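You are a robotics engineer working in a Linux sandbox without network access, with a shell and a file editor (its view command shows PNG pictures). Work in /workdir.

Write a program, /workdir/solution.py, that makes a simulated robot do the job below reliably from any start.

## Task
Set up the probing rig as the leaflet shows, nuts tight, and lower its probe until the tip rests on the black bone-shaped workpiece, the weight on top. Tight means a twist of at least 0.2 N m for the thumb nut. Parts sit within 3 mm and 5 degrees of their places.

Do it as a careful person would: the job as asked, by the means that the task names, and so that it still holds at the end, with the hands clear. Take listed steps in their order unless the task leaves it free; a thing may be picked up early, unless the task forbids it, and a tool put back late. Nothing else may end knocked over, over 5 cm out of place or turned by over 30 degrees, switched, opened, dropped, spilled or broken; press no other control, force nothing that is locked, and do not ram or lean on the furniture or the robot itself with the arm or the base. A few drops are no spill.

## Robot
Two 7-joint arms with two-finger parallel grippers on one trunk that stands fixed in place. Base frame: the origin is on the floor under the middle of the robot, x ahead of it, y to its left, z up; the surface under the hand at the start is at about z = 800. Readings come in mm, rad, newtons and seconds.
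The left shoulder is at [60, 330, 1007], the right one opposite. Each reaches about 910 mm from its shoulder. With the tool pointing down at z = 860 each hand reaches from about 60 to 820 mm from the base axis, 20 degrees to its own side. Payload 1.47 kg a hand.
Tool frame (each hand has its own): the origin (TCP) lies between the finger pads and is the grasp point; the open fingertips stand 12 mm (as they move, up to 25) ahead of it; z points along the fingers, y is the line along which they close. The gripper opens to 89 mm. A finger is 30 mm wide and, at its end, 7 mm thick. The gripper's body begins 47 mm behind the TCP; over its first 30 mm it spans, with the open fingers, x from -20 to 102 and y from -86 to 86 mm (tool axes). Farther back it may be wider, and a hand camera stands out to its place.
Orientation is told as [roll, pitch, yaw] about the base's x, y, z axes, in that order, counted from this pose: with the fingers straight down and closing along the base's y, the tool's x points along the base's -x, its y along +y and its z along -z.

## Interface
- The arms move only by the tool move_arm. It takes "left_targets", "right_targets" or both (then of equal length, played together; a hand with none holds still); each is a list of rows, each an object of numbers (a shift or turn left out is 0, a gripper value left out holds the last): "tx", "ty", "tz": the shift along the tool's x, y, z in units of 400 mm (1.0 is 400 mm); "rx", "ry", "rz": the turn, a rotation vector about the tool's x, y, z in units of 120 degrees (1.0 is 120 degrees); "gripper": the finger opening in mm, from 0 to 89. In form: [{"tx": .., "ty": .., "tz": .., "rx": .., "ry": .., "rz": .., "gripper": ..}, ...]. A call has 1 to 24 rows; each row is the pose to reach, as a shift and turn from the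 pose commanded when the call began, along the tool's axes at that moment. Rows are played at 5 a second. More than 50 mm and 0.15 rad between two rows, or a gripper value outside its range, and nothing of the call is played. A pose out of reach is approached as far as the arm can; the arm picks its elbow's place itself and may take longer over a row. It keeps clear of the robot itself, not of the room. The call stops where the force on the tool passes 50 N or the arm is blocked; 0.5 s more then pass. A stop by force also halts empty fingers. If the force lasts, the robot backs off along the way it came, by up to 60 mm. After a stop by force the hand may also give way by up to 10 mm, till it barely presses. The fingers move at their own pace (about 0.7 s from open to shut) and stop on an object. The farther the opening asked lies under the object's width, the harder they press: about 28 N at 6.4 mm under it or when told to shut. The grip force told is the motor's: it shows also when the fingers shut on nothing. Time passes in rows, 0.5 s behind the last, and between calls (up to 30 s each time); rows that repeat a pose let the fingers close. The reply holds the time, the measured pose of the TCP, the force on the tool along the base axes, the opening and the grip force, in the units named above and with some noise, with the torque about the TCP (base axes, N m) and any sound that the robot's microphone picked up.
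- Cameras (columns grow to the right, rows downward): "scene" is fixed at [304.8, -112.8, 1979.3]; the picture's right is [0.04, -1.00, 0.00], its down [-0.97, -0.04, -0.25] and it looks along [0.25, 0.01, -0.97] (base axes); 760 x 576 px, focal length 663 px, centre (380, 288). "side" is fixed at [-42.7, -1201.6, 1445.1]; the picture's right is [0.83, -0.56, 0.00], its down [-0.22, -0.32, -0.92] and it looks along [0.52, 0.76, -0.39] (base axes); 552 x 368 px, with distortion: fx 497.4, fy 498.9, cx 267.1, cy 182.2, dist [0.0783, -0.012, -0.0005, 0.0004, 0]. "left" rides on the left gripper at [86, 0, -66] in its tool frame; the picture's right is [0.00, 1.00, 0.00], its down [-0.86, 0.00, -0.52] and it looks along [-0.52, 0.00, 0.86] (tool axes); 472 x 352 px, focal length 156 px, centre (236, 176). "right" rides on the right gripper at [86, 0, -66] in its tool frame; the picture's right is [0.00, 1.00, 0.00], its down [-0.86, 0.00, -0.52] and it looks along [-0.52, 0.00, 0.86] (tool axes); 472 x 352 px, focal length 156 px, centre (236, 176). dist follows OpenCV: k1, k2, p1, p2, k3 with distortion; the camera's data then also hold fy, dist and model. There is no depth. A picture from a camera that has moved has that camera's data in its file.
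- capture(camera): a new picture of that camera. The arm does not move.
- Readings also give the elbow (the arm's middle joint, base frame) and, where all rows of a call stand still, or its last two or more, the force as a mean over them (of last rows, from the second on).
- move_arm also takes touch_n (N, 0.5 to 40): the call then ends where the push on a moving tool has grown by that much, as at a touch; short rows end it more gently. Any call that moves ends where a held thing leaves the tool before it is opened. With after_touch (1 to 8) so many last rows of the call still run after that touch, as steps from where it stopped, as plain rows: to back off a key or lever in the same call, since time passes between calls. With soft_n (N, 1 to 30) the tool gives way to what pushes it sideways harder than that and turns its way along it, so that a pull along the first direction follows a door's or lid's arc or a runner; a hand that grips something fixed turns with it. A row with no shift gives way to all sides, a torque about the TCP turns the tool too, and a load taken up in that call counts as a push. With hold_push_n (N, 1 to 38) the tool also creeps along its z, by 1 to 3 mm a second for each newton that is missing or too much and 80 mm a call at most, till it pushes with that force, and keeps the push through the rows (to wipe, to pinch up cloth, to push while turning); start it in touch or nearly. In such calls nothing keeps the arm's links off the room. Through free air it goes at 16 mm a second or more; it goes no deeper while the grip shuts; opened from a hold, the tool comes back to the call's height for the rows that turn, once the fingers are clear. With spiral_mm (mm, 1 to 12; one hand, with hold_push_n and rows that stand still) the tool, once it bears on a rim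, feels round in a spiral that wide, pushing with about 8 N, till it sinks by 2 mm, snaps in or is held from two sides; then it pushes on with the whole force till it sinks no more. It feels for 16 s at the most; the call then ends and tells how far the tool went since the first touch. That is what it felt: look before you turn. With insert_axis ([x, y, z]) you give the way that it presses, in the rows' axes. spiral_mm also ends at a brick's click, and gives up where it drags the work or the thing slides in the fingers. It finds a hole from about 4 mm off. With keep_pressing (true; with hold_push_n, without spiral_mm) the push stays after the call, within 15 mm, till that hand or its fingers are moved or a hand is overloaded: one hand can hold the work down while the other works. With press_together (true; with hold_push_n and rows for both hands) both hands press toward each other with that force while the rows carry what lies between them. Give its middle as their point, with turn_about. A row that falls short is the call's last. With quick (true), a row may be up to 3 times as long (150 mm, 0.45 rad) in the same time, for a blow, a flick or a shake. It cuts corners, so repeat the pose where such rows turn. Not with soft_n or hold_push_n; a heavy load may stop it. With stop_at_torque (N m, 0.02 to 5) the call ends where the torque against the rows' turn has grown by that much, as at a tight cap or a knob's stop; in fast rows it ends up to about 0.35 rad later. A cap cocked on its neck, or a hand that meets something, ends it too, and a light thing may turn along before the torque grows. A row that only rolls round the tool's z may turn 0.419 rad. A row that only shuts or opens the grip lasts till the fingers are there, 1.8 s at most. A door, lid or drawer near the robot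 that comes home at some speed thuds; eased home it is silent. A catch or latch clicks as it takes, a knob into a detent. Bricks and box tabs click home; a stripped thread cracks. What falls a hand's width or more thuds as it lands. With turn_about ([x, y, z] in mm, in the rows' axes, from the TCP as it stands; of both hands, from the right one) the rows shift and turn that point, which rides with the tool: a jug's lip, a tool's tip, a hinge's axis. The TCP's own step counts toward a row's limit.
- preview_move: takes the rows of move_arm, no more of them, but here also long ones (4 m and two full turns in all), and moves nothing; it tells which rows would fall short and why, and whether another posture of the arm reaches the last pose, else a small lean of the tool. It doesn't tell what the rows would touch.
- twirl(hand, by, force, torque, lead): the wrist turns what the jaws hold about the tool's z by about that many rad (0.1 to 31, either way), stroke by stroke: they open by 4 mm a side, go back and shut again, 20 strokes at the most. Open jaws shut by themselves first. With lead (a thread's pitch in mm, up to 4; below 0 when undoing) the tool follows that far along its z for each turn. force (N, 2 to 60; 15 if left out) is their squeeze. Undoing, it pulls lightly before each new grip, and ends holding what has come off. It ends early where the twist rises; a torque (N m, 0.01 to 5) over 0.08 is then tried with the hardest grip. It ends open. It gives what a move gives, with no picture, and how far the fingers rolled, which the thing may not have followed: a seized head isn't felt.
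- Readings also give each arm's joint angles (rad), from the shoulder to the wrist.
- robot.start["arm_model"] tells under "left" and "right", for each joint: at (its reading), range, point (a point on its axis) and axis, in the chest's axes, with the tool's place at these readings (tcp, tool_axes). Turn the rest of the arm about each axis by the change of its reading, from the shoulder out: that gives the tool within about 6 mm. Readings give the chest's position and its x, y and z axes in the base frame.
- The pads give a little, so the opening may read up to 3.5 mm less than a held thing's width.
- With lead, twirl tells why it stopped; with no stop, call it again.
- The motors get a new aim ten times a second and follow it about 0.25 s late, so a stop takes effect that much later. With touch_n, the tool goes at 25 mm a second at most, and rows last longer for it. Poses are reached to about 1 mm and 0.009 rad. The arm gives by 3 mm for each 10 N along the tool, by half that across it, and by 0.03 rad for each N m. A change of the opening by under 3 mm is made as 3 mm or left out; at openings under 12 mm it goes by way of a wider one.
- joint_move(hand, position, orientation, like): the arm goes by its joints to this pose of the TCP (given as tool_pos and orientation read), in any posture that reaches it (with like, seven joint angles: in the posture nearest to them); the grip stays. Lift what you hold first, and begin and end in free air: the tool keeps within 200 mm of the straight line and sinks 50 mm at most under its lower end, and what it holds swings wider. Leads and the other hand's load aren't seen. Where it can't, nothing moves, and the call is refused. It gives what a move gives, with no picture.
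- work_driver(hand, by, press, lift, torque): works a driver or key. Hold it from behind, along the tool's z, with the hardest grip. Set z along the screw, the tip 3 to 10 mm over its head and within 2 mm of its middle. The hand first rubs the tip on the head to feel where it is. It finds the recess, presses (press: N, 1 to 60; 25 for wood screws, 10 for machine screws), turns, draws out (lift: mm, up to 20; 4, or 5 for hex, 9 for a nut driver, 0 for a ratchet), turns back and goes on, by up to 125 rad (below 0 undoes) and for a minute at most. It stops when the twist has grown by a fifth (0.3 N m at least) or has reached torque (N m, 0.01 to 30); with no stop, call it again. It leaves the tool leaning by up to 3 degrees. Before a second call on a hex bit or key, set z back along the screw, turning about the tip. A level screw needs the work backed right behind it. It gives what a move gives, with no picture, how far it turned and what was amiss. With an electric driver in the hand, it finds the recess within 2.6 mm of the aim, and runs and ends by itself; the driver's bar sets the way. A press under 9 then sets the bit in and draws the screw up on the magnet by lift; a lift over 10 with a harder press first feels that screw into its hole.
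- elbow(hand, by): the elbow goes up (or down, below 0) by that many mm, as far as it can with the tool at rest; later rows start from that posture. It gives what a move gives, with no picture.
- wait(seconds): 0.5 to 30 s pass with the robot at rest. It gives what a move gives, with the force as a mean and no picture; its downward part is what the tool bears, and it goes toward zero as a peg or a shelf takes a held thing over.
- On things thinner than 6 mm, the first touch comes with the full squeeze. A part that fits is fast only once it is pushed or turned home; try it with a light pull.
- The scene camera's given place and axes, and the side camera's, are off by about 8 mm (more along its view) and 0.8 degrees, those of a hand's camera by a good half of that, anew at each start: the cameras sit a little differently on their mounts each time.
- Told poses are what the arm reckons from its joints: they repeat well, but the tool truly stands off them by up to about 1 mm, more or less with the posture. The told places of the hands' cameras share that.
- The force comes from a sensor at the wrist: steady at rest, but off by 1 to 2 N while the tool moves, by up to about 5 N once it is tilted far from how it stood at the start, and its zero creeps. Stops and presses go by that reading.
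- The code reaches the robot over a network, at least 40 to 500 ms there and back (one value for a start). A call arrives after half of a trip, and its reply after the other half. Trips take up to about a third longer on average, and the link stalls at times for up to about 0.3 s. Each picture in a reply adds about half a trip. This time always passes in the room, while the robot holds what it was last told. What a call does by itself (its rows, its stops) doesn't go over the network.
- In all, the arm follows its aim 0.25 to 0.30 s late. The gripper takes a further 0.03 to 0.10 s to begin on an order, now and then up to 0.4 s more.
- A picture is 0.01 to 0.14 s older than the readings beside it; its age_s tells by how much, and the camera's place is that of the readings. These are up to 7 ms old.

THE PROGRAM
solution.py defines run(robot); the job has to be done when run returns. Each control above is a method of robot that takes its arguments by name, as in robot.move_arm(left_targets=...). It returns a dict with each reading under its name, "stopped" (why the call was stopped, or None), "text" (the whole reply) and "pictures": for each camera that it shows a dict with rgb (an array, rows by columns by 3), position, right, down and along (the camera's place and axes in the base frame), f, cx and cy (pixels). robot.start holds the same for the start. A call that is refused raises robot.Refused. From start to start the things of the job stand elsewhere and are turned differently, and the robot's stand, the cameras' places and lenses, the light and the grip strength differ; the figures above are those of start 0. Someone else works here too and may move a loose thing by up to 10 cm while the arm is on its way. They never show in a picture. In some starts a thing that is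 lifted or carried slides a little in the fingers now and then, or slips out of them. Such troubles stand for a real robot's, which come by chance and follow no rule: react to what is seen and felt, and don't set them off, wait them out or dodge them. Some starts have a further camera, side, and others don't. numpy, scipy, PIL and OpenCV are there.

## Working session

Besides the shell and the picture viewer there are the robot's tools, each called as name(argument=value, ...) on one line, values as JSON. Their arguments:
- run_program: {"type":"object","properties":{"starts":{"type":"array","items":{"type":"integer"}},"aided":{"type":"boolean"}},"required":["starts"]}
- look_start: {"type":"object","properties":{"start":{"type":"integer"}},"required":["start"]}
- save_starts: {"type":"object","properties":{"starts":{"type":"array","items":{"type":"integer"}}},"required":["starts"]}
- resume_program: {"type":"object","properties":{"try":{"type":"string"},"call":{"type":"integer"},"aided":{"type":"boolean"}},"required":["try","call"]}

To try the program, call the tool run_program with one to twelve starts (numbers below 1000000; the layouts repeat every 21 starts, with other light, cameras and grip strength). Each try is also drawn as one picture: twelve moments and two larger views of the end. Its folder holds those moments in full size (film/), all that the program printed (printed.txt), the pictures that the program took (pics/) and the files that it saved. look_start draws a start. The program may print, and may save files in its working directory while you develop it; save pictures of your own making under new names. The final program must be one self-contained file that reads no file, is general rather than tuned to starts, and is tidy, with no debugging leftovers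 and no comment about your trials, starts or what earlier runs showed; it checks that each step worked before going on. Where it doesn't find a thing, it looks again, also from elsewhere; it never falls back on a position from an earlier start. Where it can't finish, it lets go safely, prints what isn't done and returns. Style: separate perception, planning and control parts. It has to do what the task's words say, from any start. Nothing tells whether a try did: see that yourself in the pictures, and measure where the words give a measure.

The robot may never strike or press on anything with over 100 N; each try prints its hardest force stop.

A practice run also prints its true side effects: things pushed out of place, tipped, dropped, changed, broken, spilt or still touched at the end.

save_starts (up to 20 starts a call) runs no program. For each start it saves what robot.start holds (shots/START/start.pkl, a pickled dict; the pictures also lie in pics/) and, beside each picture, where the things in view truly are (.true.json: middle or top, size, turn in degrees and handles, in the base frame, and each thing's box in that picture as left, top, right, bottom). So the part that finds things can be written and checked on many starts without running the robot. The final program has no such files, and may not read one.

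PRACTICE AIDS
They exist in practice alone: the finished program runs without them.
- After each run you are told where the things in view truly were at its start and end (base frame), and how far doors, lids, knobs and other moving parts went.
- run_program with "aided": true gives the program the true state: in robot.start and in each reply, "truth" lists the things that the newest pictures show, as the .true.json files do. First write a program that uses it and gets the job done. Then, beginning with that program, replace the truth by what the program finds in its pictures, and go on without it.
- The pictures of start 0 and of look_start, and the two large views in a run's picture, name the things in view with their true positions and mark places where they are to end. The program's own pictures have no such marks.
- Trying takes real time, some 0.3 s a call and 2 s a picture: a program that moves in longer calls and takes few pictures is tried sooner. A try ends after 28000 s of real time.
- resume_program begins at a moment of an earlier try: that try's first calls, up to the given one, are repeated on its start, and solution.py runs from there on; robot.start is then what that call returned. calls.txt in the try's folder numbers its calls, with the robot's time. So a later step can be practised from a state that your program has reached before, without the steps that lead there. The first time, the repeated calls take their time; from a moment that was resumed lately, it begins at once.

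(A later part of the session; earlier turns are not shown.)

```bash
cd /workdir && wc -l src/* && cat build.py && cat dev/epi.py && cat cfg.json
```

```text
   196 src/a_geometry.py
   372 src/b_shapes.py
   640 src/c_perception.py
   477 src/d_planning.py
   231 src/e_control.py
   330 src/f_job.py
  2246 total
import glob,sys
src=''.join(open(f).read() for f in sorted(glob.glob('/workdir/src/*.py'))).rstrip()+'\n'
open('/workdir/dev/rig.py','w').write(src)
if len(sys.argv)>1:
    if sys.argv[1]!='final': src+='\n\n'+open(sys.argv[1]).read()
    open('/workdir/solution.py','w').write(src)
import pickle,time,traceback,os,sys,json
np.set_printoptions(precision=2,suppress=True,linewidth=220)
_real_run = run
_SH={s.name:s for s in (DOWEL,ROUND,BALL,COLUMN,NUT,BUSH,PROBE,WEIGHT,BONE,BOW,BRIDGE)}
_NM={'locating dowel':DOWEL,'bone-shaped workpiece':BONE,'bowed workpiece':BOW,'round workpiece':ROUND,'datum ball':BALL,'bridge column':COLUMN,'probe bridge':BRIDGE,'guide bush':BUSH,'plunger probe':PROBE,'probe weight':WEIGHT}
_ALL=list(STUDS)+STEPS
def run(robot):
    logf=open('log.txt','w'); D=dict(n=0,t=0,truth=None,pic=0,cpu=time.process_time(),depth=0); os.makedirs('dbg',exist_ok=True)
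    def log(*a): print(f"[{D['n']} {D['t']:.0f}s c{time.process_time()-D['cpu']:.0f}]",*a,file=logf,flush=True)
    G=globals(); G['_log']=log
    cfg=json.load(open('/workdir/cfg.json')) if os.path.exists('/workdir/cfg.json') else {}
    state=None
    if robot.start['t']>1 and cfg.get('resume'):
        state=pickle.load(open(cfg['resume'],'rb')); D['n']=state['n']
    start=dict(state['start']) if state else robot.start
    if state: start.update({k:v for k,v in robot.start.items() if k not in('pictures','arm_model')})
    class Rec:
        Refused=robot.Refused
        def __getattr__(s,name):
            def f(**k):
                D['n']+=1
                try: r=getattr(robot,name)(**k)
                except robot.Refused as e: log('REFUSED',name,e); raise
                if name=='capture':
                    D['pic']+=1; D['truth']=r.get('truth'); D['rgb']=r['pictures'][k['camera']]
                else: D['t']=r['t']
                return r
            return f
    Rec.start=start
    _call=Hand.call
    def call(self,control,aim,**k):
        try: st=_call(self,control,aim,**k)
        except Setback: log(self.name[0],control[:5],'slip at',self.tool[:3,3].round(1),f'w{self.opening:.1f}'); raise
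        T=self.tool; r=self.reply
        o={a:(np.round(b,2) if a!='hand' else b) for a,b in k.items() if 'targets' not in a and a not in('position','orientation','like','hand','seconds')}
        rows=k.get(self.name+'_targets')
        log(self.name[0],control[:5],len(rows) if rows else '',*[f'{a}={b}' for a,b in o.items()],'at',T[:3,3].round(1),'err',(T[:3,3]-aim[:3,3]).round(1),(turn_vector(T[:3,:3]@aim[:3,:3].T)*1000).round(0),'F',self.read('contact_force').round(1),f'w{self.opening:.1f}',f"Tz{self.read('wrist_torque')[2]:.2f} j{self.joints[6]:.1f}" if 'stop_at_torque' in k or 'hold_push_n' in k else '',('STOP '+str(st).split('hand):')[-1].split(';')[0].replace('the force on the tool changed by as much as was asked','touch')) if st else '',('\n      '+' | '.join(l for l in r['text'].split('\n') if not l.startswith(('t:','left_','right_','chest')))[:900]+f" torque {self.read('wrist_torque')}") if control=='twirl' or 'spiral_mm' in k or 'sound' in r['text'] or 'heard' in r['text'] else '')
        return st
    Hand.call=call
    _look=Hand.look
    def look(self):
        v=_look(self); v.n=D['n']; v.rgb=D['rgb']['rgb']; v.truth=D['truth']
        pickle.dump(dict(picture=D['rgb'],told=v.told,seat=self.seat,tool=v.tool,opening=v.opening,truth=D['truth'],load=self.load and (self.load.shape.name,self.load.pose),world=snap_world(D['job'].world)),open(f"dbg/v{D['n']:04d}.pkl",'wb'))
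        return v
    Hand.look=look
    def terr(shape,P):
        if not D['truth']: return ''
        if shape in(BASE_PRINT,):
            T=[t for t in D['truth'] if 'base' in t['name']]
            return f"TRUTH {(P[:2,3]-T[0]['centre'][:2]).round(1)} yaw {np.degrees(heading(P)):.2f}/{T[0]['yaw']}" if T else ''
        T=[t for t in D['truth'] if _NM.get(t['name']) is shape]
        if not T: return ''
        c=apply(P,[0,0,shape.height/2]) if shape.round else apply(P,shape.anchor)
        t=min(T,key=lambda t:np.linalg.norm(c-t['centre'])); return f"TRUTH {(c-t['centre']).round(1)} tilt {np.degrees(tilt(P)):.1f}/{t['tilt']}"
    _fit=fit
    def fit_(shape,frame,views,*a,**k):
        f=_fit(shape,frame,views,*a,**k); who=sys._getframe(1).f_code.co_name
        if who=='refit_resting': who=sys._getframe(2).f_code.co_name
        if who not in('refine','find_candidates','find_plate') and (who!='gone' or f.support<.3 and f.seen>60):
            log('  fit',who,shape.name[:6],f'sup {f.support:.2f} seen {f.seen:.0f}','moved',(apply(f.pose,shape.anchor)-apply(frame,shape.anchor)).round(1),(turn_vector(f.pose[:3,:3]@frame[:3,:3].T)*1000).round(0),terr(shape,f.pose))
        return f
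    G['fit']=fit_
    def snap_world(w):
        return w and dict(base=w.base,bench=w.bench,trays=list(w.trays),loose=[(p.shape.name,p.pose,p.support,p.examined) for p in w.loose],decoys=[(p.shape.name,p.pose) for p in w.decoys],mounted={_ALL.index(s):P for s,P in w.mounted.items()},unexplored=w.unexplored)
    def found(w): return ' '.join(f'{p.shape.name[:4]} {p.centre.round(0)} t{np.degrees(tilt(p.pose)):.0f} {p.support:.2f};' for p in w.loose).replace('. ',' ').replace('.]',']')
    _do=Job.do
    def do(self,step):
        if self.finished(step): return
        i=STEPS.index(step); log('=== STEP',i,step.shape.name)
        pickle.dump(dict(n=D['n'],start={k:v for k,v in start.items() if k!='truth'},world=snap_world(self.world),hands=[(h.seat,h.mount,h.aim) for h in self.hands],hand=self.hands.index(self.hand),tightened=[_ALL.index(s) for s in self.tightened]),open(f'dbg/step{i:02d}.pkl','wb'))
        if i>cfg.get('last',99): raise SystemExit
        return _do(self,step)
    Job.do=do
    _plan=Planner.next_move
    def plan(self,step):
        r=_plan(self,step); part,m,direct=r[:3]; L=lambda T:np.degrees(np.arccos(-T[2,2]))*np.sign(T[2,0]+1e-3)
        log('PLAN',part.shape.name,part.centre.round(0),f'tilt {np.degrees(tilt(part.pose)):.0f} sup {part.support:.2f}','LR'[m.arm],f'cost {m.cost:.1f} grasp {m.source.grasps.costs[m.grasp]:.2f} lean {L(m.pick.tool):.0f}>{L(m.place.tool):.0f}','direct' if direct else ('via' if part.shape is step.shape else 'asi'),m.target.frame[:3,3].round(0),round(np.degrees(tilt(m.target.frame))))
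        return r
    Planner.next_move=plan
    _rev=World.review
    def rev(self,step,views,spot,reach):
        before=list(self.loose); _rev(self,step,views,spot,reach)
        log('REVIEW',spot.round(0),reach,len(views),'views; new:',*[f'{p.shape.name[:4]} {p.centre.round(0)} t{np.degrees(tilt(p.pose)):.0f} {p.support:.2f} {terr(p.shape,p.pose)};' for p in self.loose if p not in before],'lacking',[s.name[:4] for s in PART_SHAPES if self.lacking(s)])
    World.review=rev
    _fl=World.follow_load
    def fl(self,load,views,up):
        P=_fl(self,load,views,up); T=views[-1].tool
        if P is not load.pose: log('NOTE slid',(apply(T@P,load.shape.anchor)-apply(T@load.pose,load.shape.anchor)).round(1),round(gap(P,load.pose)[1]*1000))
        log('  load',terr(load.shape,T@P)); return P
    World.follow_load=fl
    _wr=Hand.wring
    def wr(self,top):
        t=_wr(self,top); log(f'NOTE twist {t:.2f}'); return t
    Hand.wring=wr
    _sw=Job.sweep
    def sw(self,step):
        log('NOTE sweep'); _sw(self,step); log('FOUND',found(self.world))
    Job.sweep=sw
    _tb=Job.take_bearings
    def tb(self):
        D['job']=self
        if not state:
            _tb(self); log('FOUND',found(self.world),'lacking',[s.name[:4] for s in PART_SHAPES if self.world.lacking(s)]); return
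        s=state['world']; w=self.world=World.__new__(World); w.base,w.bench,w.trays,w.unexplored=s['base'],s['bench'],s['trays'],s['unexplored']
        w.loose=[Part(_SH[n],*r) for n,*r in s['loose']]; w.decoys=[Part(_SH[n],P) for n,P in s['decoys']]; w.mounted={_ALL[i]:P for i,P in s['mounted'].items()}
        for h,(seat,mount,aim) in zip(self.hands,state['hands']): h.seat,h.mount,h.aim=seat,mount,aim
        self.planner=Planner(w,[h.arm for h in self.hands]); self.hand=self.hands[state['hand']]; self.tightened=[_ALL[i] for i in state['tightened']]
    Job.take_bearings=tb
    _si=Setback.__init__
    def si(self,*a): log('SETBACK',a[0]); _si(self,*a)
    Setback.__init__=si
    import builtins
    G['print']=lambda *a,**k: builtins.print(*a,**k) if k or not str(a[0]).startswith('Trying') else None
    try: _real_run(Rec())
    except SystemExit: pass
    except Exception: traceback.print_exc(); traceback.print_exc(file=logf)
    log('END')
{}
```

```bash
cd /workdir && cat src/a_geometry.py src/b_shapes.py
```

```text
"""Sets up the probing rig as its leaflet shows.

The file has five parts: geometry, the shapes of things, perception, planning and control, followed by the job
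itself. Lengths are in mm, angles in rad, and poses are 4 x 4 matrices in the robot's base frame.
"""

import copy
import functools
import itertools
import warnings
from dataclasses import dataclass

import cv2
import numpy as np
from scipy.optimize import least_squares
from scipy.spatial.transform import Rotation


class Setback(Exception):
    """Something did not work out; the job looks again, at `spot` if one is given, and makes a new try."""

    def __init__(self, reason, spot=None):
        super().__init__(reason)
        self.spot = spot


# ======================================================================================================================
# Geometry
# ======================================================================================================================

UP = np.array([0.0, 0.0, 1.0])
FINGERS_DOWN = np.diag([-1.0, 1.0, -1.0])


def turn(vector):
    """Rotation matrices for one or many rotation vectors."""
    vector = np.asarray(vector, float)
    return Rotation.from_rotvec(vector.reshape(-1, 3)).as_matrix().reshape(vector.shape[:-1] + (3, 3))


def turn_vector(rotation):
    return Rotation.from_matrix(rotation).as_rotvec()


def about(axis, angle):
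    return turn(np.multiply.outer(angle, np.eye(3)["xyz".index(axis)]))


def pose(position=(0.0, 0.0, 0.0), rotation=np.eye(3)):
    position = np.asarray(position, float)
    result = np.zeros(np.broadcast_shapes(position.shape[:-1], rotation.shape[:-2]) + (4, 4))
    result[..., :3, :3], result[..., :3, 3], result[..., 3, 3] = rotation, position, 1.0
    return result


def inverse(frame):
    back = np.swapaxes(frame[..., :3, :3], -1, -2)
    return pose(-np.einsum("...ij,...j->...i", back, frame[..., :3, 3]), back)


def apply(frame, points):
    """Carries a point, or rows of points, out of one or many frames."""
    points = np.asarray(points, float)
    if points.ndim == 1:
        return frame[..., :3, :3] @ points + frame[..., :3, 3]
    return points @ np.swapaxes(frame[..., :3, :3], -1, -2) + frame[..., None, :3, 3]


def shifted(frame, shift):
    return pose(frame[..., :3, 3] + shift, frame[..., :3, :3])


def raised(frame, height):
    return shifted(frame, np.multiply.outer(height, UP))


def twisted(frame, twist, pivot):
    """The frame after a shift (twist[:3]) and a turn (twist[3:]) about the pivot."""
    spin = turn(twist[..., 3:])
    position = np.einsum("...ij,...j->...i", spin, frame[..., :3, 3] - pivot) + pivot + twist[..., :3]
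    return pose(position, spin @ frame[..., :3, :3])


def between(start, end, fraction):
    spin = turn(np.multiply.outer(fraction, turn_vector(end[:3, :3] @ start[:3, :3].T)))
    return pose(start[:3, 3] + np.multiply.outer(fraction, end[:3, 3] - start[:3, 3]), spin @ start[:3, :3])


def gap(first, second):
    """Distance and angle between two poses."""
    return (np.linalg.norm(first[:3, 3] - second[:3, 3]),
            np.linalg.norm(turn_vector(first[:3, :3] @ second[:3, :3].T)))


def apart(first, second):
    """Distance between points as seen from above."""
    return np.linalg.norm((first - second)[..., :2], axis=-1)


def unit(vector):
    return vector / (np.linalg.norm(vector, axis=-1, keepdims=True) + 1e-9)


def tilt(frame):
    return np.arccos(np.clip(frame[..., 2, 2], -1.0, 1.0))


def heading(frame):
    return np.arctan2(frame[..., 1, 0], frame[..., 0, 0])


def swing(source, target):
    """The smallest rotation that takes one unit vector onto another."""
    axis = np.cross(source, target)
    angle = np.arctan2(np.linalg.norm(axis, axis=-1), np.sum(source * target, -1))
    return turn(unit(axis + [1e-7, 0.0, 0.0]) * angle[..., None])


def aligned(frame, direction, pivot=(0.0, 0.0, 0.0)):
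    """The frame turned about one of its own points until its z has the given direction."""
    rotation = swing(frame[:3, 2], direction) @ frame[:3, :3]
    return pose(apply(frame, pivot) - rotation @ pivot, rotation)


def tool_rotation(facing, lean=0.0):
    """Fingers down with the camera towards `facing`; a positive lean points them that way and raises the camera."""
    return about("z", facing) @ about("y", -np.asarray(lean)) @ np.diag([1.0, -1.0, -1.0])


def rotation_from_axes(axes):
    return Rotation.from_matrix(np.transpose(axes)).as_matrix()


def rotation_from_reading(angles):
    return Rotation.from_euler("xyz", angles).as_matrix() @ FINGERS_DOWN


def reading_from_rotation(rotation):
    with warnings.catch_warnings():
        warnings.simplefilter("ignore")
        return Rotation.from_matrix(rotation @ FINGERS_DOWN).as_euler("xyz")


def lattice(*axes):
    return np.stack(np.meshgrid(*axes, indexing="ij"), -1).reshape(-1, len(axes))


def spaced(low, high, step):
    return np.linspace(low, high, int(np.ceil((high - low) / step - 1e-6)) + 1)


def circle(radius, centre=(0.0, 0.0), count=32):
    angles = np.arange(count) * 2 * np.pi / count
    return np.c_[np.cos(angles), np.sin(angles)] * radius + centre


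def rectangle(x_low, x_high, y_low, y_high):
    return np.array([[x_low, y_low], [x_high, y_low], [x_high, y_high], [x_low, y_high]], float)


def at_height(points, height):
    return np.c_[points, np.full(len(points), float(height))]


def prism(outline, low, high):
    return np.vstack([at_height(outline, low), at_height(outline, high)])


def walk(loop, step, least=8):
    """Evenly spaced points on a closed polygon, with their directions and their spacing."""
    closed = np.vstack([loop, loop[:1]])
    along = np.r_[0.0, np.cumsum(np.linalg.norm(np.diff(closed, axis=0), axis=1))]
    count = max(least, int(round(along[-1] / step)))

    def point(distance):
        return np.stack([np.interp(distance % along[-1], along, closed[:, k]) for k in range(2)], -1)

    stations = (np.arange(count) + 0.5) * along[-1] / count
    return point(stations), unit(point(stations + 1.5) - point(stations - 1.5)), along[-1] / count


def blend_outline(strokes, fillet, grow=0.0):
    """Outline of round-ended strokes (start, end, radius) with filleted inner corners, counter-clockwise."""
    scale, half = 5.0, 100.0
    canvas = np.zeros((int(2 * half * scale),) * 2, np.uint8)
    grid = lattice(*[np.arange(len(canvas)) / scale - half] * 2)[:, ::-1]
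    for start, end, radius in strokes:
        start, span = np.array(start, float), np.subtract(end, start)
        along = np.clip((grid - start) @ span / max(span @ span, 1e-9), 0.0, 1.0)
        inside = np.linalg.norm(grid - start - along[:, None] * span, axis=1) <= radius + fillet
        canvas |= inside.reshape(canvas.shape)
    depth = cv2.distanceTransform(canvas, cv2.DIST_L2, cv2.DIST_MASK_PRECISE) / scale
    loops, _ = cv2.findContours(np.uint8(depth > fillet - grow), cv2.RETR_EXTERNAL, cv2.CHAIN_APPROX_NONE)
    return loops[0][::-4, 0] / scale - half


# ======================================================================================================================
# Shapes of the parts, the bench and the hand
# ======================================================================================================================

METAL, DARK, RED, BRASS, BLUE = range(5)


@dataclass
class Marks:
    """What a shape shows to each of N eyes: M edge points with direction and visible length, and K colour spots."""

    points: np.ndarray
    tangents: np.ndarray
    lengths: np.ndarray
    spots: np.ndarray
    spot_weights: np.ndarray
    tones: np.ndarray


@dataclass
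class Grip:
    """A line along a part's z on which the pads can close, across the part's y after a turn by `angle`."""

    place: tuple
    angle: float
    width: float
    low: float
    high: float
    most_lean: float
    price: float = 0.0


class Turned:
    """A body of revolution about z with its foot at the origin: sections (low, high, radius, tone) and a ball."""

    printed = False
    round = True
    ELEVATIONS = np.radians(np.arange(-87.5, 88.0, 5.0))

    def __init__(self, name, sections, bore=0.0, ball=None, anchor=None, chamfer=0.0):
        self.name, self.bore, self.ball = name, bore, ball
        self.reversible = len(sections) == 1
        self.sections = [(low + chamfer, high - chamfer, radius - chamfer / 6, tone)
                         for low, high, radius, tone in sections]
        self.solids = [section[:3] for section in sections]
        self.pieces = [prism(circle(radius, count=16), a, b) for low, high, radius in self.solids
                       for a, b in itertools.pairwise(spaced(low, high, 9.0))]
        if ball:
            centre, radius, _ = ball
            self.solids.append((centre - 0.55 * radius, centre + 0.55 * radius, 0.9 * radius))
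            self.pieces.append(np.vstack([at_height(circle(radius * np.cos(a), count=12), centre + radius * np.sin(a))
                                          for a in np.radians([-80, -40, 0, 40, 80])]))
        self.skin = np.unique(np.vstack(self.pieces), axis=0)
        self.height = self.skin[:, 2].max()
        self.radius = max(solid[2] for solid in self.solids)
        self.anchor = np.array([0.0, 0.0, anchor or self.height / 2])
        self.size = max(self.height / 2, self.radius)
        self.cue = max(section[3] for section in sections)
        widest = [solid for solid in self.solids if solid[2] == self.radius]
        self.grips = [Grip((0.0, 0.0), 0.0, 2 * self.radius, widest[0][0], widest[-1][1], 1.75 if self.reversible else np.pi)]
        self.core = np.vstack([at_height(circle(0.6 * radius, count=4), z) for low, high, radius in self.solids
                               for z in spaced(low + 2.0, high - 2.0, 6.0)])
        views = [self._seen_from(self.anchor + 170.0 * np.array([np.cos(e), 0.0, np.sin(e)]), self.size / 3.5)
                 for e in self.ELEVATIONS]
        self.table = [np.float32([view[k] for view in views]) for k in range(5)]
        self.tones = views[0][5]

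    def contains(self, points):
        radii, heights = np.hypot(points[:, 0], points[:, 1]), points[:, 2]
        return np.any([(heights > low) & (heights < high) & (radii < radius) for low, high, radius in self.solids], 0)

    def marks(self, eyes, fine):
        azimuth = np.arctan2(eyes[:, 1], eyes[:, 0])
        reach = np.hypot(eyes[:, 0], eyes[:, 1])
        if fine:
            *arrays, tones = self._seen_from(np.array([reach[0], 0.0, eyes[0, 2]]), 1.8)
            points, tangents, lengths, spots, weights = (array[None] for array in arrays)
        else:
            elevation = np.arctan2(eyes[:, 2] - self.anchor[2], reach)
            index = np.clip((elevation / np.pi + 0.5) * len(self.ELEVATIONS), 0, len(self.ELEVATIONS) - 1).astype(int)
            points, tangents, lengths, spots, weights = (array[index] for array in self.table)
            tones = self.tones
        spin = np.zeros((len(eyes), 3, 3), np.float32)
        spin[:, 0, 0] = spin[:, 1, 1] = np.cos(azimuth)
        spin[:, 0, 1], spin[:, 1, 0], spin[:, 2, 2] = np.sin(azimuth), -np.sin(azimuth), 1.0
        return Marks(points @ spin, tangents @ spin, lengths, spots @ spin, weights, tones)

    def _seen_from(self, eye, step):
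        """Rims, limbs and colour spots as seen from an eye in the x-z plane."""
        edges, spots = [], []

        def add_ring(height, radius, shown=True):
            ring = circle(1.0, count=max(8, 2 * int(np.pi * radius / step)))
            edges.append((at_height(ring * radius, height), at_height(ring[:, ::-1] * [-1, 1], 0.0),
                          np.full(len(ring), shown * 2 * np.pi * radius / len(ring))))

        for height, radius in sorted({(z, r) for low, high, r, _ in self.sections for z in (low, high)}):
            add_ring(height, radius)
        if self.bore:
            add_ring(self.sections[-1][1], self.bore, eye[2] > self.height)
            add_ring(0.0, self.bore, eye[2] < 0.0)
        for low, high, radius, tone in self.sections:
            count = max(1, int(round((high - low) / step)))
            heights = low + (np.arange(count) + 0.5) * (high - low) / count
            grazing = np.arccos(min(1.0, radius / max(eye[0], 1e-6)))
            for side in (-1.0, 1.0):
                limb = np.tile([radius * np.cos(grazing), side * radius * np.sin(grazing)], (count, 1))
                edges.append((np.c_[limb, heights], np.tile(UP, (count, 1)),
                              np.full(count, (grazing > 0.3) * (high - low) / count)))
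            wall = radius * np.array([[0.87, -0.5], [0.87, 0.5]])
            face = circle(0.75 * radius, count=4)
            spots += [(p, tone, radius * (high - low)) for p in at_height(wall, (low + high) / 2)]
            spots += [(p, tone, radius * radius * 0.8) for p in at_height(face, high if eye[2] > high else low)]
        if self.ball:
            height, radius, tone = self.ball
            sight = unit(eye - height * UP)
            plane = np.array([[0.0, 1.0, 0.0], np.cross(sight, [0.0, 1.0, 0.0])])
            ring = circle(1.0, count=max(8, 2 * int(np.pi * radius / step)))
            edges.append((height * UP + radius * ring @ plane, (ring[:, ::-1] * [-1, 1]) @ plane,
                          np.full(len(ring), 2 * np.pi * radius / len(ring))))
            spots.append((height * UP + radius * sight, tone, np.pi * radius * radius))
        points, tangents, lengths = (np.concatenate(column) for column in zip(*edges))
        places, tones, areas = (np.array(column) for column in zip(*spots))
        return points, tangents, lengths * self._open(points, eye), places, areas * self._open(places, eye), tones

    def _open(self, points, eye):
        """Which points the body itself does not hide from the eye."""
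        rays = eye - points
        rise = np.where(np.abs(rays[:, 2]) < 1e-6, 1e-6, rays[:, 2])
        nearest = -np.sum(points[:, :2] * rays[:, :2], 1) / (np.sum(rays[:, :2] ** 2, 1) + 1e-9)
        hidden = np.zeros(len(points), bool)
        for low, high, radius, *_ in self.sections + self.solids[len(self.sections):]:
            first, last = np.sort([(low + 0.1 - points[:, 2]) / rise, (high - 0.1 - points[:, 2]) / rise], axis=0)
            closest = points[:, :2] + np.clip(nearest, np.maximum(first, 0.0), last)[:, None] * rays[:, :2]
            hidden |= (last > 0.0) & (np.hypot(*closest.T) < radius - 0.1)
        return ~hidden


class Flat:
    """Outlines drawn up along z from the origin, with round holes (centre, radius) through them."""

    round = False
    cue = DARK

    def __init__(self, name, outlines, height, holes=(), spots=(), tone=METAL, grips=(), reversible=False,
                 printed=False, coarse_step=8.0):
        self.name, self.outlines, self.height, self.holes = name, outlines, height, holes
        self.grips, self.reversible, self.printed = grips, reversible, printed
        corners = np.vstack(outlines)
        self.anchor = np.r_[(corners.min(0) + corners.max(0)) / 2, height / 2]
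        self.size = np.ptp(corners, axis=0).max() / 2
        self.spots = at_height(np.reshape(spots, (-1, 2)), height)
        self.tones = np.full(len(self.spots), tone)
        self.core = self.spots - height / 2 * UP
        self.edges = {False: self._edges(coarse_step, False), True: self._edges(2.5, not printed)}
        rim = np.vstack([walk(outline, 2.5)[0] for outline in outlines])
        self.skin = prism(rim, 0.0, height)
        cuts = spaced(corners[:, 0].min(), corners[:, 0].max(), 8.0)
        self.pieces = [prism(rim[(rim[:, 0] > a - 2.6) & (rim[:, 0] < b + 2.6)], 0.0, height)
                       for a, b in itertools.pairwise(cuts)] if holes else [prism(corners, 0.0, height)]

    def _edges(self, step, with_foot):
        """Rows of point, direction, length and whether the edge lies at the foot."""
        loops = [(outline, self.height) for outline in self.outlines]
        loops += [(circle(radius, centre), self.height) for centre, radius in self.holes]
        loops += [(outline, 0.0) for outline in self.outlines if with_foot]
        rows = []
        for loop, height in loops:
            points, tangents, length = walk(loop, step)
            rows.append(np.c_[at_height(points, height), at_height(tangents, 0.0),
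                              np.tile([length, height < self.height], (len(points), 1))])
        return np.float32(np.vstack(rows))

    def contains(self, points):
        outline = np.float32(self.outlines[0])
        return np.array([0.0 < z < self.height and cv2.pointPolygonTest(outline, (x, y), False) > 0
                         for x, y, z in points.tolist()])

    def marks(self, eyes, fine):
        edges = self.edges[fine]
        points, tangents, lengths, at_foot = edges[:, :3], edges[:, 3:6], edges[:, 6], edges[:, 7] > 0
        if fine:
            lengths = lengths * (~at_foot | (np.sum(np.cross(tangents, UP) * unit(eyes[0] - points), 1) > 0.1))
        return Marks(points[None], tangents[None], lengths * (eyes[:, 2:] > self.height), self.spots[None],
                     np.ones((1, len(self.spots))), self.tones)


BONE_STROKES = [((-40, 0), (-40, 0), 24.0), ((-40, 0), (40, 0), 11.0), ((40, 0), (40, 0), 16.0)]
BOW_SPINE = [(-30.0, 0.0), (-17.4, 10.1), (0.0, 14.9), (17.4, 10.1), (30.0, 0.0)]
BOW_STROKES = [(a, b, 14.5) for a, b in itertools.pairwise(BOW_SPINE)]
BRIDGE_OUTLINE = np.vstack([circle(5.0, corner, 16)[np.arange(4 * k, 4 * k + 5) % 16]
                            for k, corner in enumerate([(112, 12), (-112, 12), (-112, -12), (112, -12)])])

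BONE_GRIPS = [Grip((7.5, 0.0), 0.0, 22.0, 0.0, 26.0, 0.45)] + [
    Grip((-40.0, 0.0), angle, 48.0, 0.0, 26.0, 0.55, 2.0) for angle in np.radians([-50, -25, 0, 25, 50])]
BOW_GRIPS = [Grip((0.0, 11.4), 0.0, 36.0, 0.0, 26.0, 0.1)] + [
    Grip((23.0 * side, 3.0), -0.5 * side, 33.0, 0.0, 26.0, 0.35, 3.0) for side in (-1, 1)]
BRIDGE_GRIPS = [Grip((x, 0.0), 0.0, 34.0, 0.0, 12.0, 0.3, (x / 25) ** 2) for x in np.arange(-60.0, 61.0, 20.0)]

DOWEL = Turned("dowel", [(0, 42, 6.0, METAL)], chamfer=1.5)
ROUND = Turned("round workpiece", [(0, 26, 22.0, DARK)], bore=7.5)
BALL = Turned("datum ball", [(0, 11, 6.0, METAL), (11, 25, 11.0, METAL), (25, 37, 3.5, METAL)], ball=(46, 10.0, METAL))
COLUMN = Turned("column", [(0, 72, 11.0, METAL)], bore=5.0)
NUT = Turned("thumb nut", [(0, 5.5, 7.0, BRASS), (5.5, 16, 13.5, BRASS)], bore=4.0)
BUSH = Turned("guide bush", [(0, 11, 8.0, RED), (11, 25, 14.0, RED)], bore=5.8)
PROBE = Turned("probe", [(10, 85, 5.0, METAL), (85, 101, 11.0, DARK), (101, 107, 21.0, METAL), (107, 127, 21.0, BLUE),
                         (127, 133, 21.0, METAL), (133, 147, 4.0, METAL)], ball=(3, 3.0, RED), anchor=117)
WEIGHT = Turned("weight", [(0, 14, 24.0, DARK)], bore=5.3)
BONE = Flat("bone-shaped workpiece", [blend_outline(BONE_STROKES, 16.0)], 26.0, [((-40, 0), 7.2), ((40, 0), 7.2)],
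            [(-56, 0), (-40, 16), (-40, -16), (-22, 0), (-8, 0), (8, 0), (24, 0), (40, 11), (40, -11)], DARK, BONE_GRIPS)
BOW = Flat("bowed workpiece", [blend_outline(BOW_STROKES, 14.0)], 26.0, [((-30, 0), 7.2), ((30, 0), 7.2)],
           [(-38, -7), (-18, 4), (-18, 18), (0, 8), (0, 22), (18, 4), (18, 18), (38, -7)], DARK, BOW_GRIPS)
BRIDGE = Flat("bridge", [BRIDGE_OUTLINE], 12.0, [((-100, 0), 5.0), ((0, 0), 8.5), ((100, 0), 5.0)],
              [(x, y) for x in (-75, -30, 30, 75) for y in (-9, 9)], METAL, BRIDGE_GRIPS, reversible=True,
              coarse_step=14.0)

# The base's frame has its origin in the middle of its top face.
BASE_THICKNESS, HOLE_DEPTH, STUD_HEIGHT = 18.0, 12.0, 98.0
BONE_PLACE, BOW_PLACE, ROUND_PLACE, BALL_PLACE = (0.0, 40.0), (-62.0, -52.0), (32.0, -45.0), (98.0, -45.0)
DOWEL_PLACES = [(-40.0, 40.0), (40.0, 40.0), (-92.0, -52.0), (-32.0, -52.0), ROUND_PLACE]
STUD_PLACES = [(-100.0, 40.0), (100.0, 40.0)]
BASE_OUTLINE = rectangle(-125, 125, -85, 85)
BASE = Flat("base", [BASE_OUTLINE], BASE_THICKNESS, spots=lattice([-110, -70, 0, 75, 110], [-70, 0, 75]), tone=DARK)
STUD = Turned("stud", [(0, STUD_HEIGHT, 4.0, METAL)])
BASE_PRINT = Flat("base print",
                  [blend_outline(BONE_STROKES, 16.0, 2.0) + BONE_PLACE, circle(24.0, ROUND_PLACE, 64),
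                   blend_outline(BOW_STROKES, 14.0, 2.0) + BOW_PLACE],
                  0.0, [(place, 8.0) for place in DOWEL_PLACES + [BALL_PLACE]], printed=True, coarse_step=6.0)


@dataclass(eq=False)
class Step:
    """A part's place in the base's frame, how far it goes down into that place, how much of it is then out of sight,
    the earlier parts that it goes onto, and how much of its way down it has to be screwed."""

    shape: object
    place: tuple
    stroke: float
    sunk: float = 0.0
    mates: tuple = ()
    thread: float = 0.0


def read_leaflet():
    """The base's two studs, and the steps of the leaflet in their order."""
    studs = tuple(Step(STUD, (*place, 0.0), 0.0) for place in STUD_PLACES)
    dowels = [Step(DOWEL, (*place, -HOLE_DEPTH), HOLE_DEPTH, HOLE_DEPTH) for place in DOWEL_PLACES]
    workpieces = [Step(shape, (*place, 0.0), DOWEL.height - HOLE_DEPTH, mates=tuple(mates)) for shape, place, mates
                  in ((ROUND, ROUND_PLACE, dowels[4:]), (BOW, BOW_PLACE, dowels[2:4]), (BONE, BONE_PLACE, dowels[:2]))]
    ball = Step(BALL, (*BALL_PLACE, -11.0), 11.0, 11.0)
    columns = [Step(COLUMN, stud.place, STUD_HEIGHT, mates=(stud,)) for stud in studs]
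    bridge = Step(BRIDGE, (*BONE_PLACE, 72.0), STUD_HEIGHT - 72.0, mates=studs)
    nuts = [Step(NUT, (*stud.place[:2], 84.0), STUD_HEIGHT - 84.0, mates=(stud,), thread=7.5) for stud in studs]
    bush = Step(BUSH, (*BONE_PLACE, 73.0), 11.0, 11.0, (bridge,))
    probe = Step(PROBE, (*BONE_PLACE, BONE.height), 98.0 - BONE.height, mates=(bush,))
    weight = Step(WEIGHT, (*BONE_PLACE, BONE.height + 133.0), 14.0, mates=(probe,))
    return studs, [*dowels, *workpieces, ball, *columns, bridge, *nuts, bush, probe, weight]


STUDS, STEPS = read_leaflet()
TRAY_PARTS = [(BONE, BOW, ROUND, BALL, DOWEL), (PROBE, BRIDGE, WEIGHT, BUSH, NUT, COLUMN)]
PART_SHAPES = (BONE, BOW, PROBE, BRIDGE, ROUND, WEIGHT, BUSH, NUT, COLUMN, BALL, DOWEL)
THREAD_PITCH, TIGHT = 1.25, 0.2

# The bench's frame has its origin on the table top, midway between the places of the two trays.
TABLE_LEVEL, TRAY_HEIGHT = 800.0, 6.0
TRAY_PLACES = [(0.0, 300.0), (0.0, -300.0)]
TRAY_OUTLINE = rectangle(-105, 105, -140, 140)
BOARD_OUTLINE = rectangle(135, 435, -143, 307) @ about("z", -0.0215)[:2, :2] + [7.7, -2.5]
TABLE_OUTLINE = rectangle(-380, 450, -625, 760)
TRAY = Flat("tray", [TRAY_OUTLINE], TRAY_HEIGHT, coarse_step=14.0)
BOARD = Flat("breadboard", [BOARD_OUTLINE], 14.5, coarse_step=14.0)
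BENCH = Flat("bench", [TRAY_OUTLINE + place for place in TRAY_PLACES] + [BOARD_OUTLINE], TRAY_HEIGHT,
             spots=lattice([160, 200], [-110, 80, 270]), tone=DARK, coarse_step=30.0)
PLATE = Flat("steel plate", [rectangle(-20, 312, 483, 775)], 16.0)
BENCH_CLUTTER = ([prism(rectangle(200, 435, -143, 210), 15.0, 95.0)]
                 + [prism(circle(19.0, (x, 513), 12), 16.0, 34.0) for x in (5, 288)]
                 + [prism(rectangle(x, x + 8, -590, -158), 0.0, min(300.0, (x - 142) * 1.9)) for x in range(150, 330, 8)])
SOCKET = Turned("socket", [(0, 8, 10.0, METAL)], bore=6.8)
TUBE = Turned("tube", [(0, 42, 9.5, METAL)], bore=6.0)
PEG = Turned("peg", [(0, 12, 4.0, METAL)])
REST = Flat("rest", [rectangle(-22, 22, -5, 5)], 10.0)
TUBE_PLACE = (0.0, 70.0)
TRAY_HOLDERS = [[(SOCKET, (-70.0, y)) for y in range(-108, 109, 54)] + [(SOCKET, (-5.0, 30.0))],
                [(TUBE, TUBE_PLACE), (PEG, (0.0, -40.0)), (PEG, (0.0, -100.0)), (PEG, (-70.0, -15.0)),
                 (REST, (75.0, -65.0)), (REST, (75.0, 65.0))]]

CAMERA_PLACE = np.array([86.0, 0.0, -66.0])


def finger_reach(opening):
    """How far the fingertips stand ahead of the tool's origin."""
    return np.sqrt(55.0 ** 2 - (opening / 2 - 9.0) ** 2) - 30.0


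def both_sides(boxes):
    return boxes + [(x, (-y[1], -y[0]), z) for x, y, z in boxes]


def finger_boxes(opening):
    """Pads, finger backs and knuckles as (x, y, z) ranges in the tool's frame."""
    tip, half = finger_reach(opening), opening / 2
    return both_sides([((-15, 15), (half, half + 7), (tip - 12, tip)), ((-15, 15), (half, half + 14), (tip - 50, tip - 12)),
                       ((-14, 14), (half, half + 26), (tip - 62, tip - 42))])


def housing_boxes(opening):
    """Finger links, gripper body, connector, camera and wrist as (x, y, z) ranges in the tool's frame."""
    return both_sides([((-10, 10), (opening / 2, 56 + 0.37 * opening), (-88, finger_reach(opening) - 58))]) + [
        ((-24, 32), (-54, 54), (-90, -46)), ((-35, 38), (-52, 52), (-160, -90)), ((-60, -25), (-25, 25), (-122, -80)),
        ((72, 114), (-19, 19), (-100, -60)), ((33, 80), (-7, 7), (-130, -88)), ((-42, 42), (-45, 45), (-230, -160))]


def box_skin(boxes, step):
    """Points on the faces of boxes."""
    skins = []
    for box in boxes:
        points = lattice(*[spaced(low, high, step) for low, high in box])
        skins.append(points[np.any((points == np.min(box, 1)) | (points == np.max(box, 1)), axis=1)])
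    return np.vstack(skins)


@dataclass(eq=False)
class Part:
    """A part whose pose is known."""

    shape: object
    pose: np.ndarray
    support: float = 1.0
    examined: bool = False

    @property
    def centre(self):
        return apply(self.pose, self.shape.anchor)

    @property
    def skin(self):
        return apply(self.pose, self.shape.skin)

    def pieces(self):
        return [apply(self.pose, piece) for piece in self.shape.pieces]


class Terrain:
    """A height map of convex pieces on the table."""

    CELL, CORNER, SHAPE = 1.5, np.array([100.0, -800.0]), (640, 1120)

    def __init__(self, floor, pieces):
        self.floor = floor
        self.maps = {0.0: np.full(self.SHAPE, floor, np.float32)}
        for piece in sorted(pieces, key=lambda corners: corners[:, 2].max()):
            cells = np.int32(np.rint((piece[:, 1::-1] - self.CORNER[::-1]) / self.CELL * 16))
            cv2.fillConvexPoly(self.maps[0.0], cv2.convexHull(cells), float(piece[:, 2].max()), shift=4)

    def height(self, points, margin=0.0):
        """The greatest height within `margin` of each point."""
        if margin not in self.maps:
            step = min(margin, 7.5)
            self.height(np.zeros((1, 3)), margin - step)
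            reach = np.arange(-int(step / self.CELL), int(step / self.CELL) + 1) * self.CELL
            disc = np.uint8(np.hypot(*np.meshgrid(reach, reach)) <= step + 0.3)
            self.maps[margin] = cv2.dilate(self.maps[margin - step], disc)
        row, column = (np.clip((points[..., k] - self.CORNER[k]) / self.CELL + 0.5, 0, self.SHAPE[k] - 1).astype(np.int32)
                       for k in range(2))
        return self.maps[margin].ravel()[row * self.SHAPE[1] + column]

    def headroom(self, points, margin):
        """How far each set of points stays above everything within `margin` of it."""
        return np.min(points[..., 2] - self.height(points, margin), -1)
```

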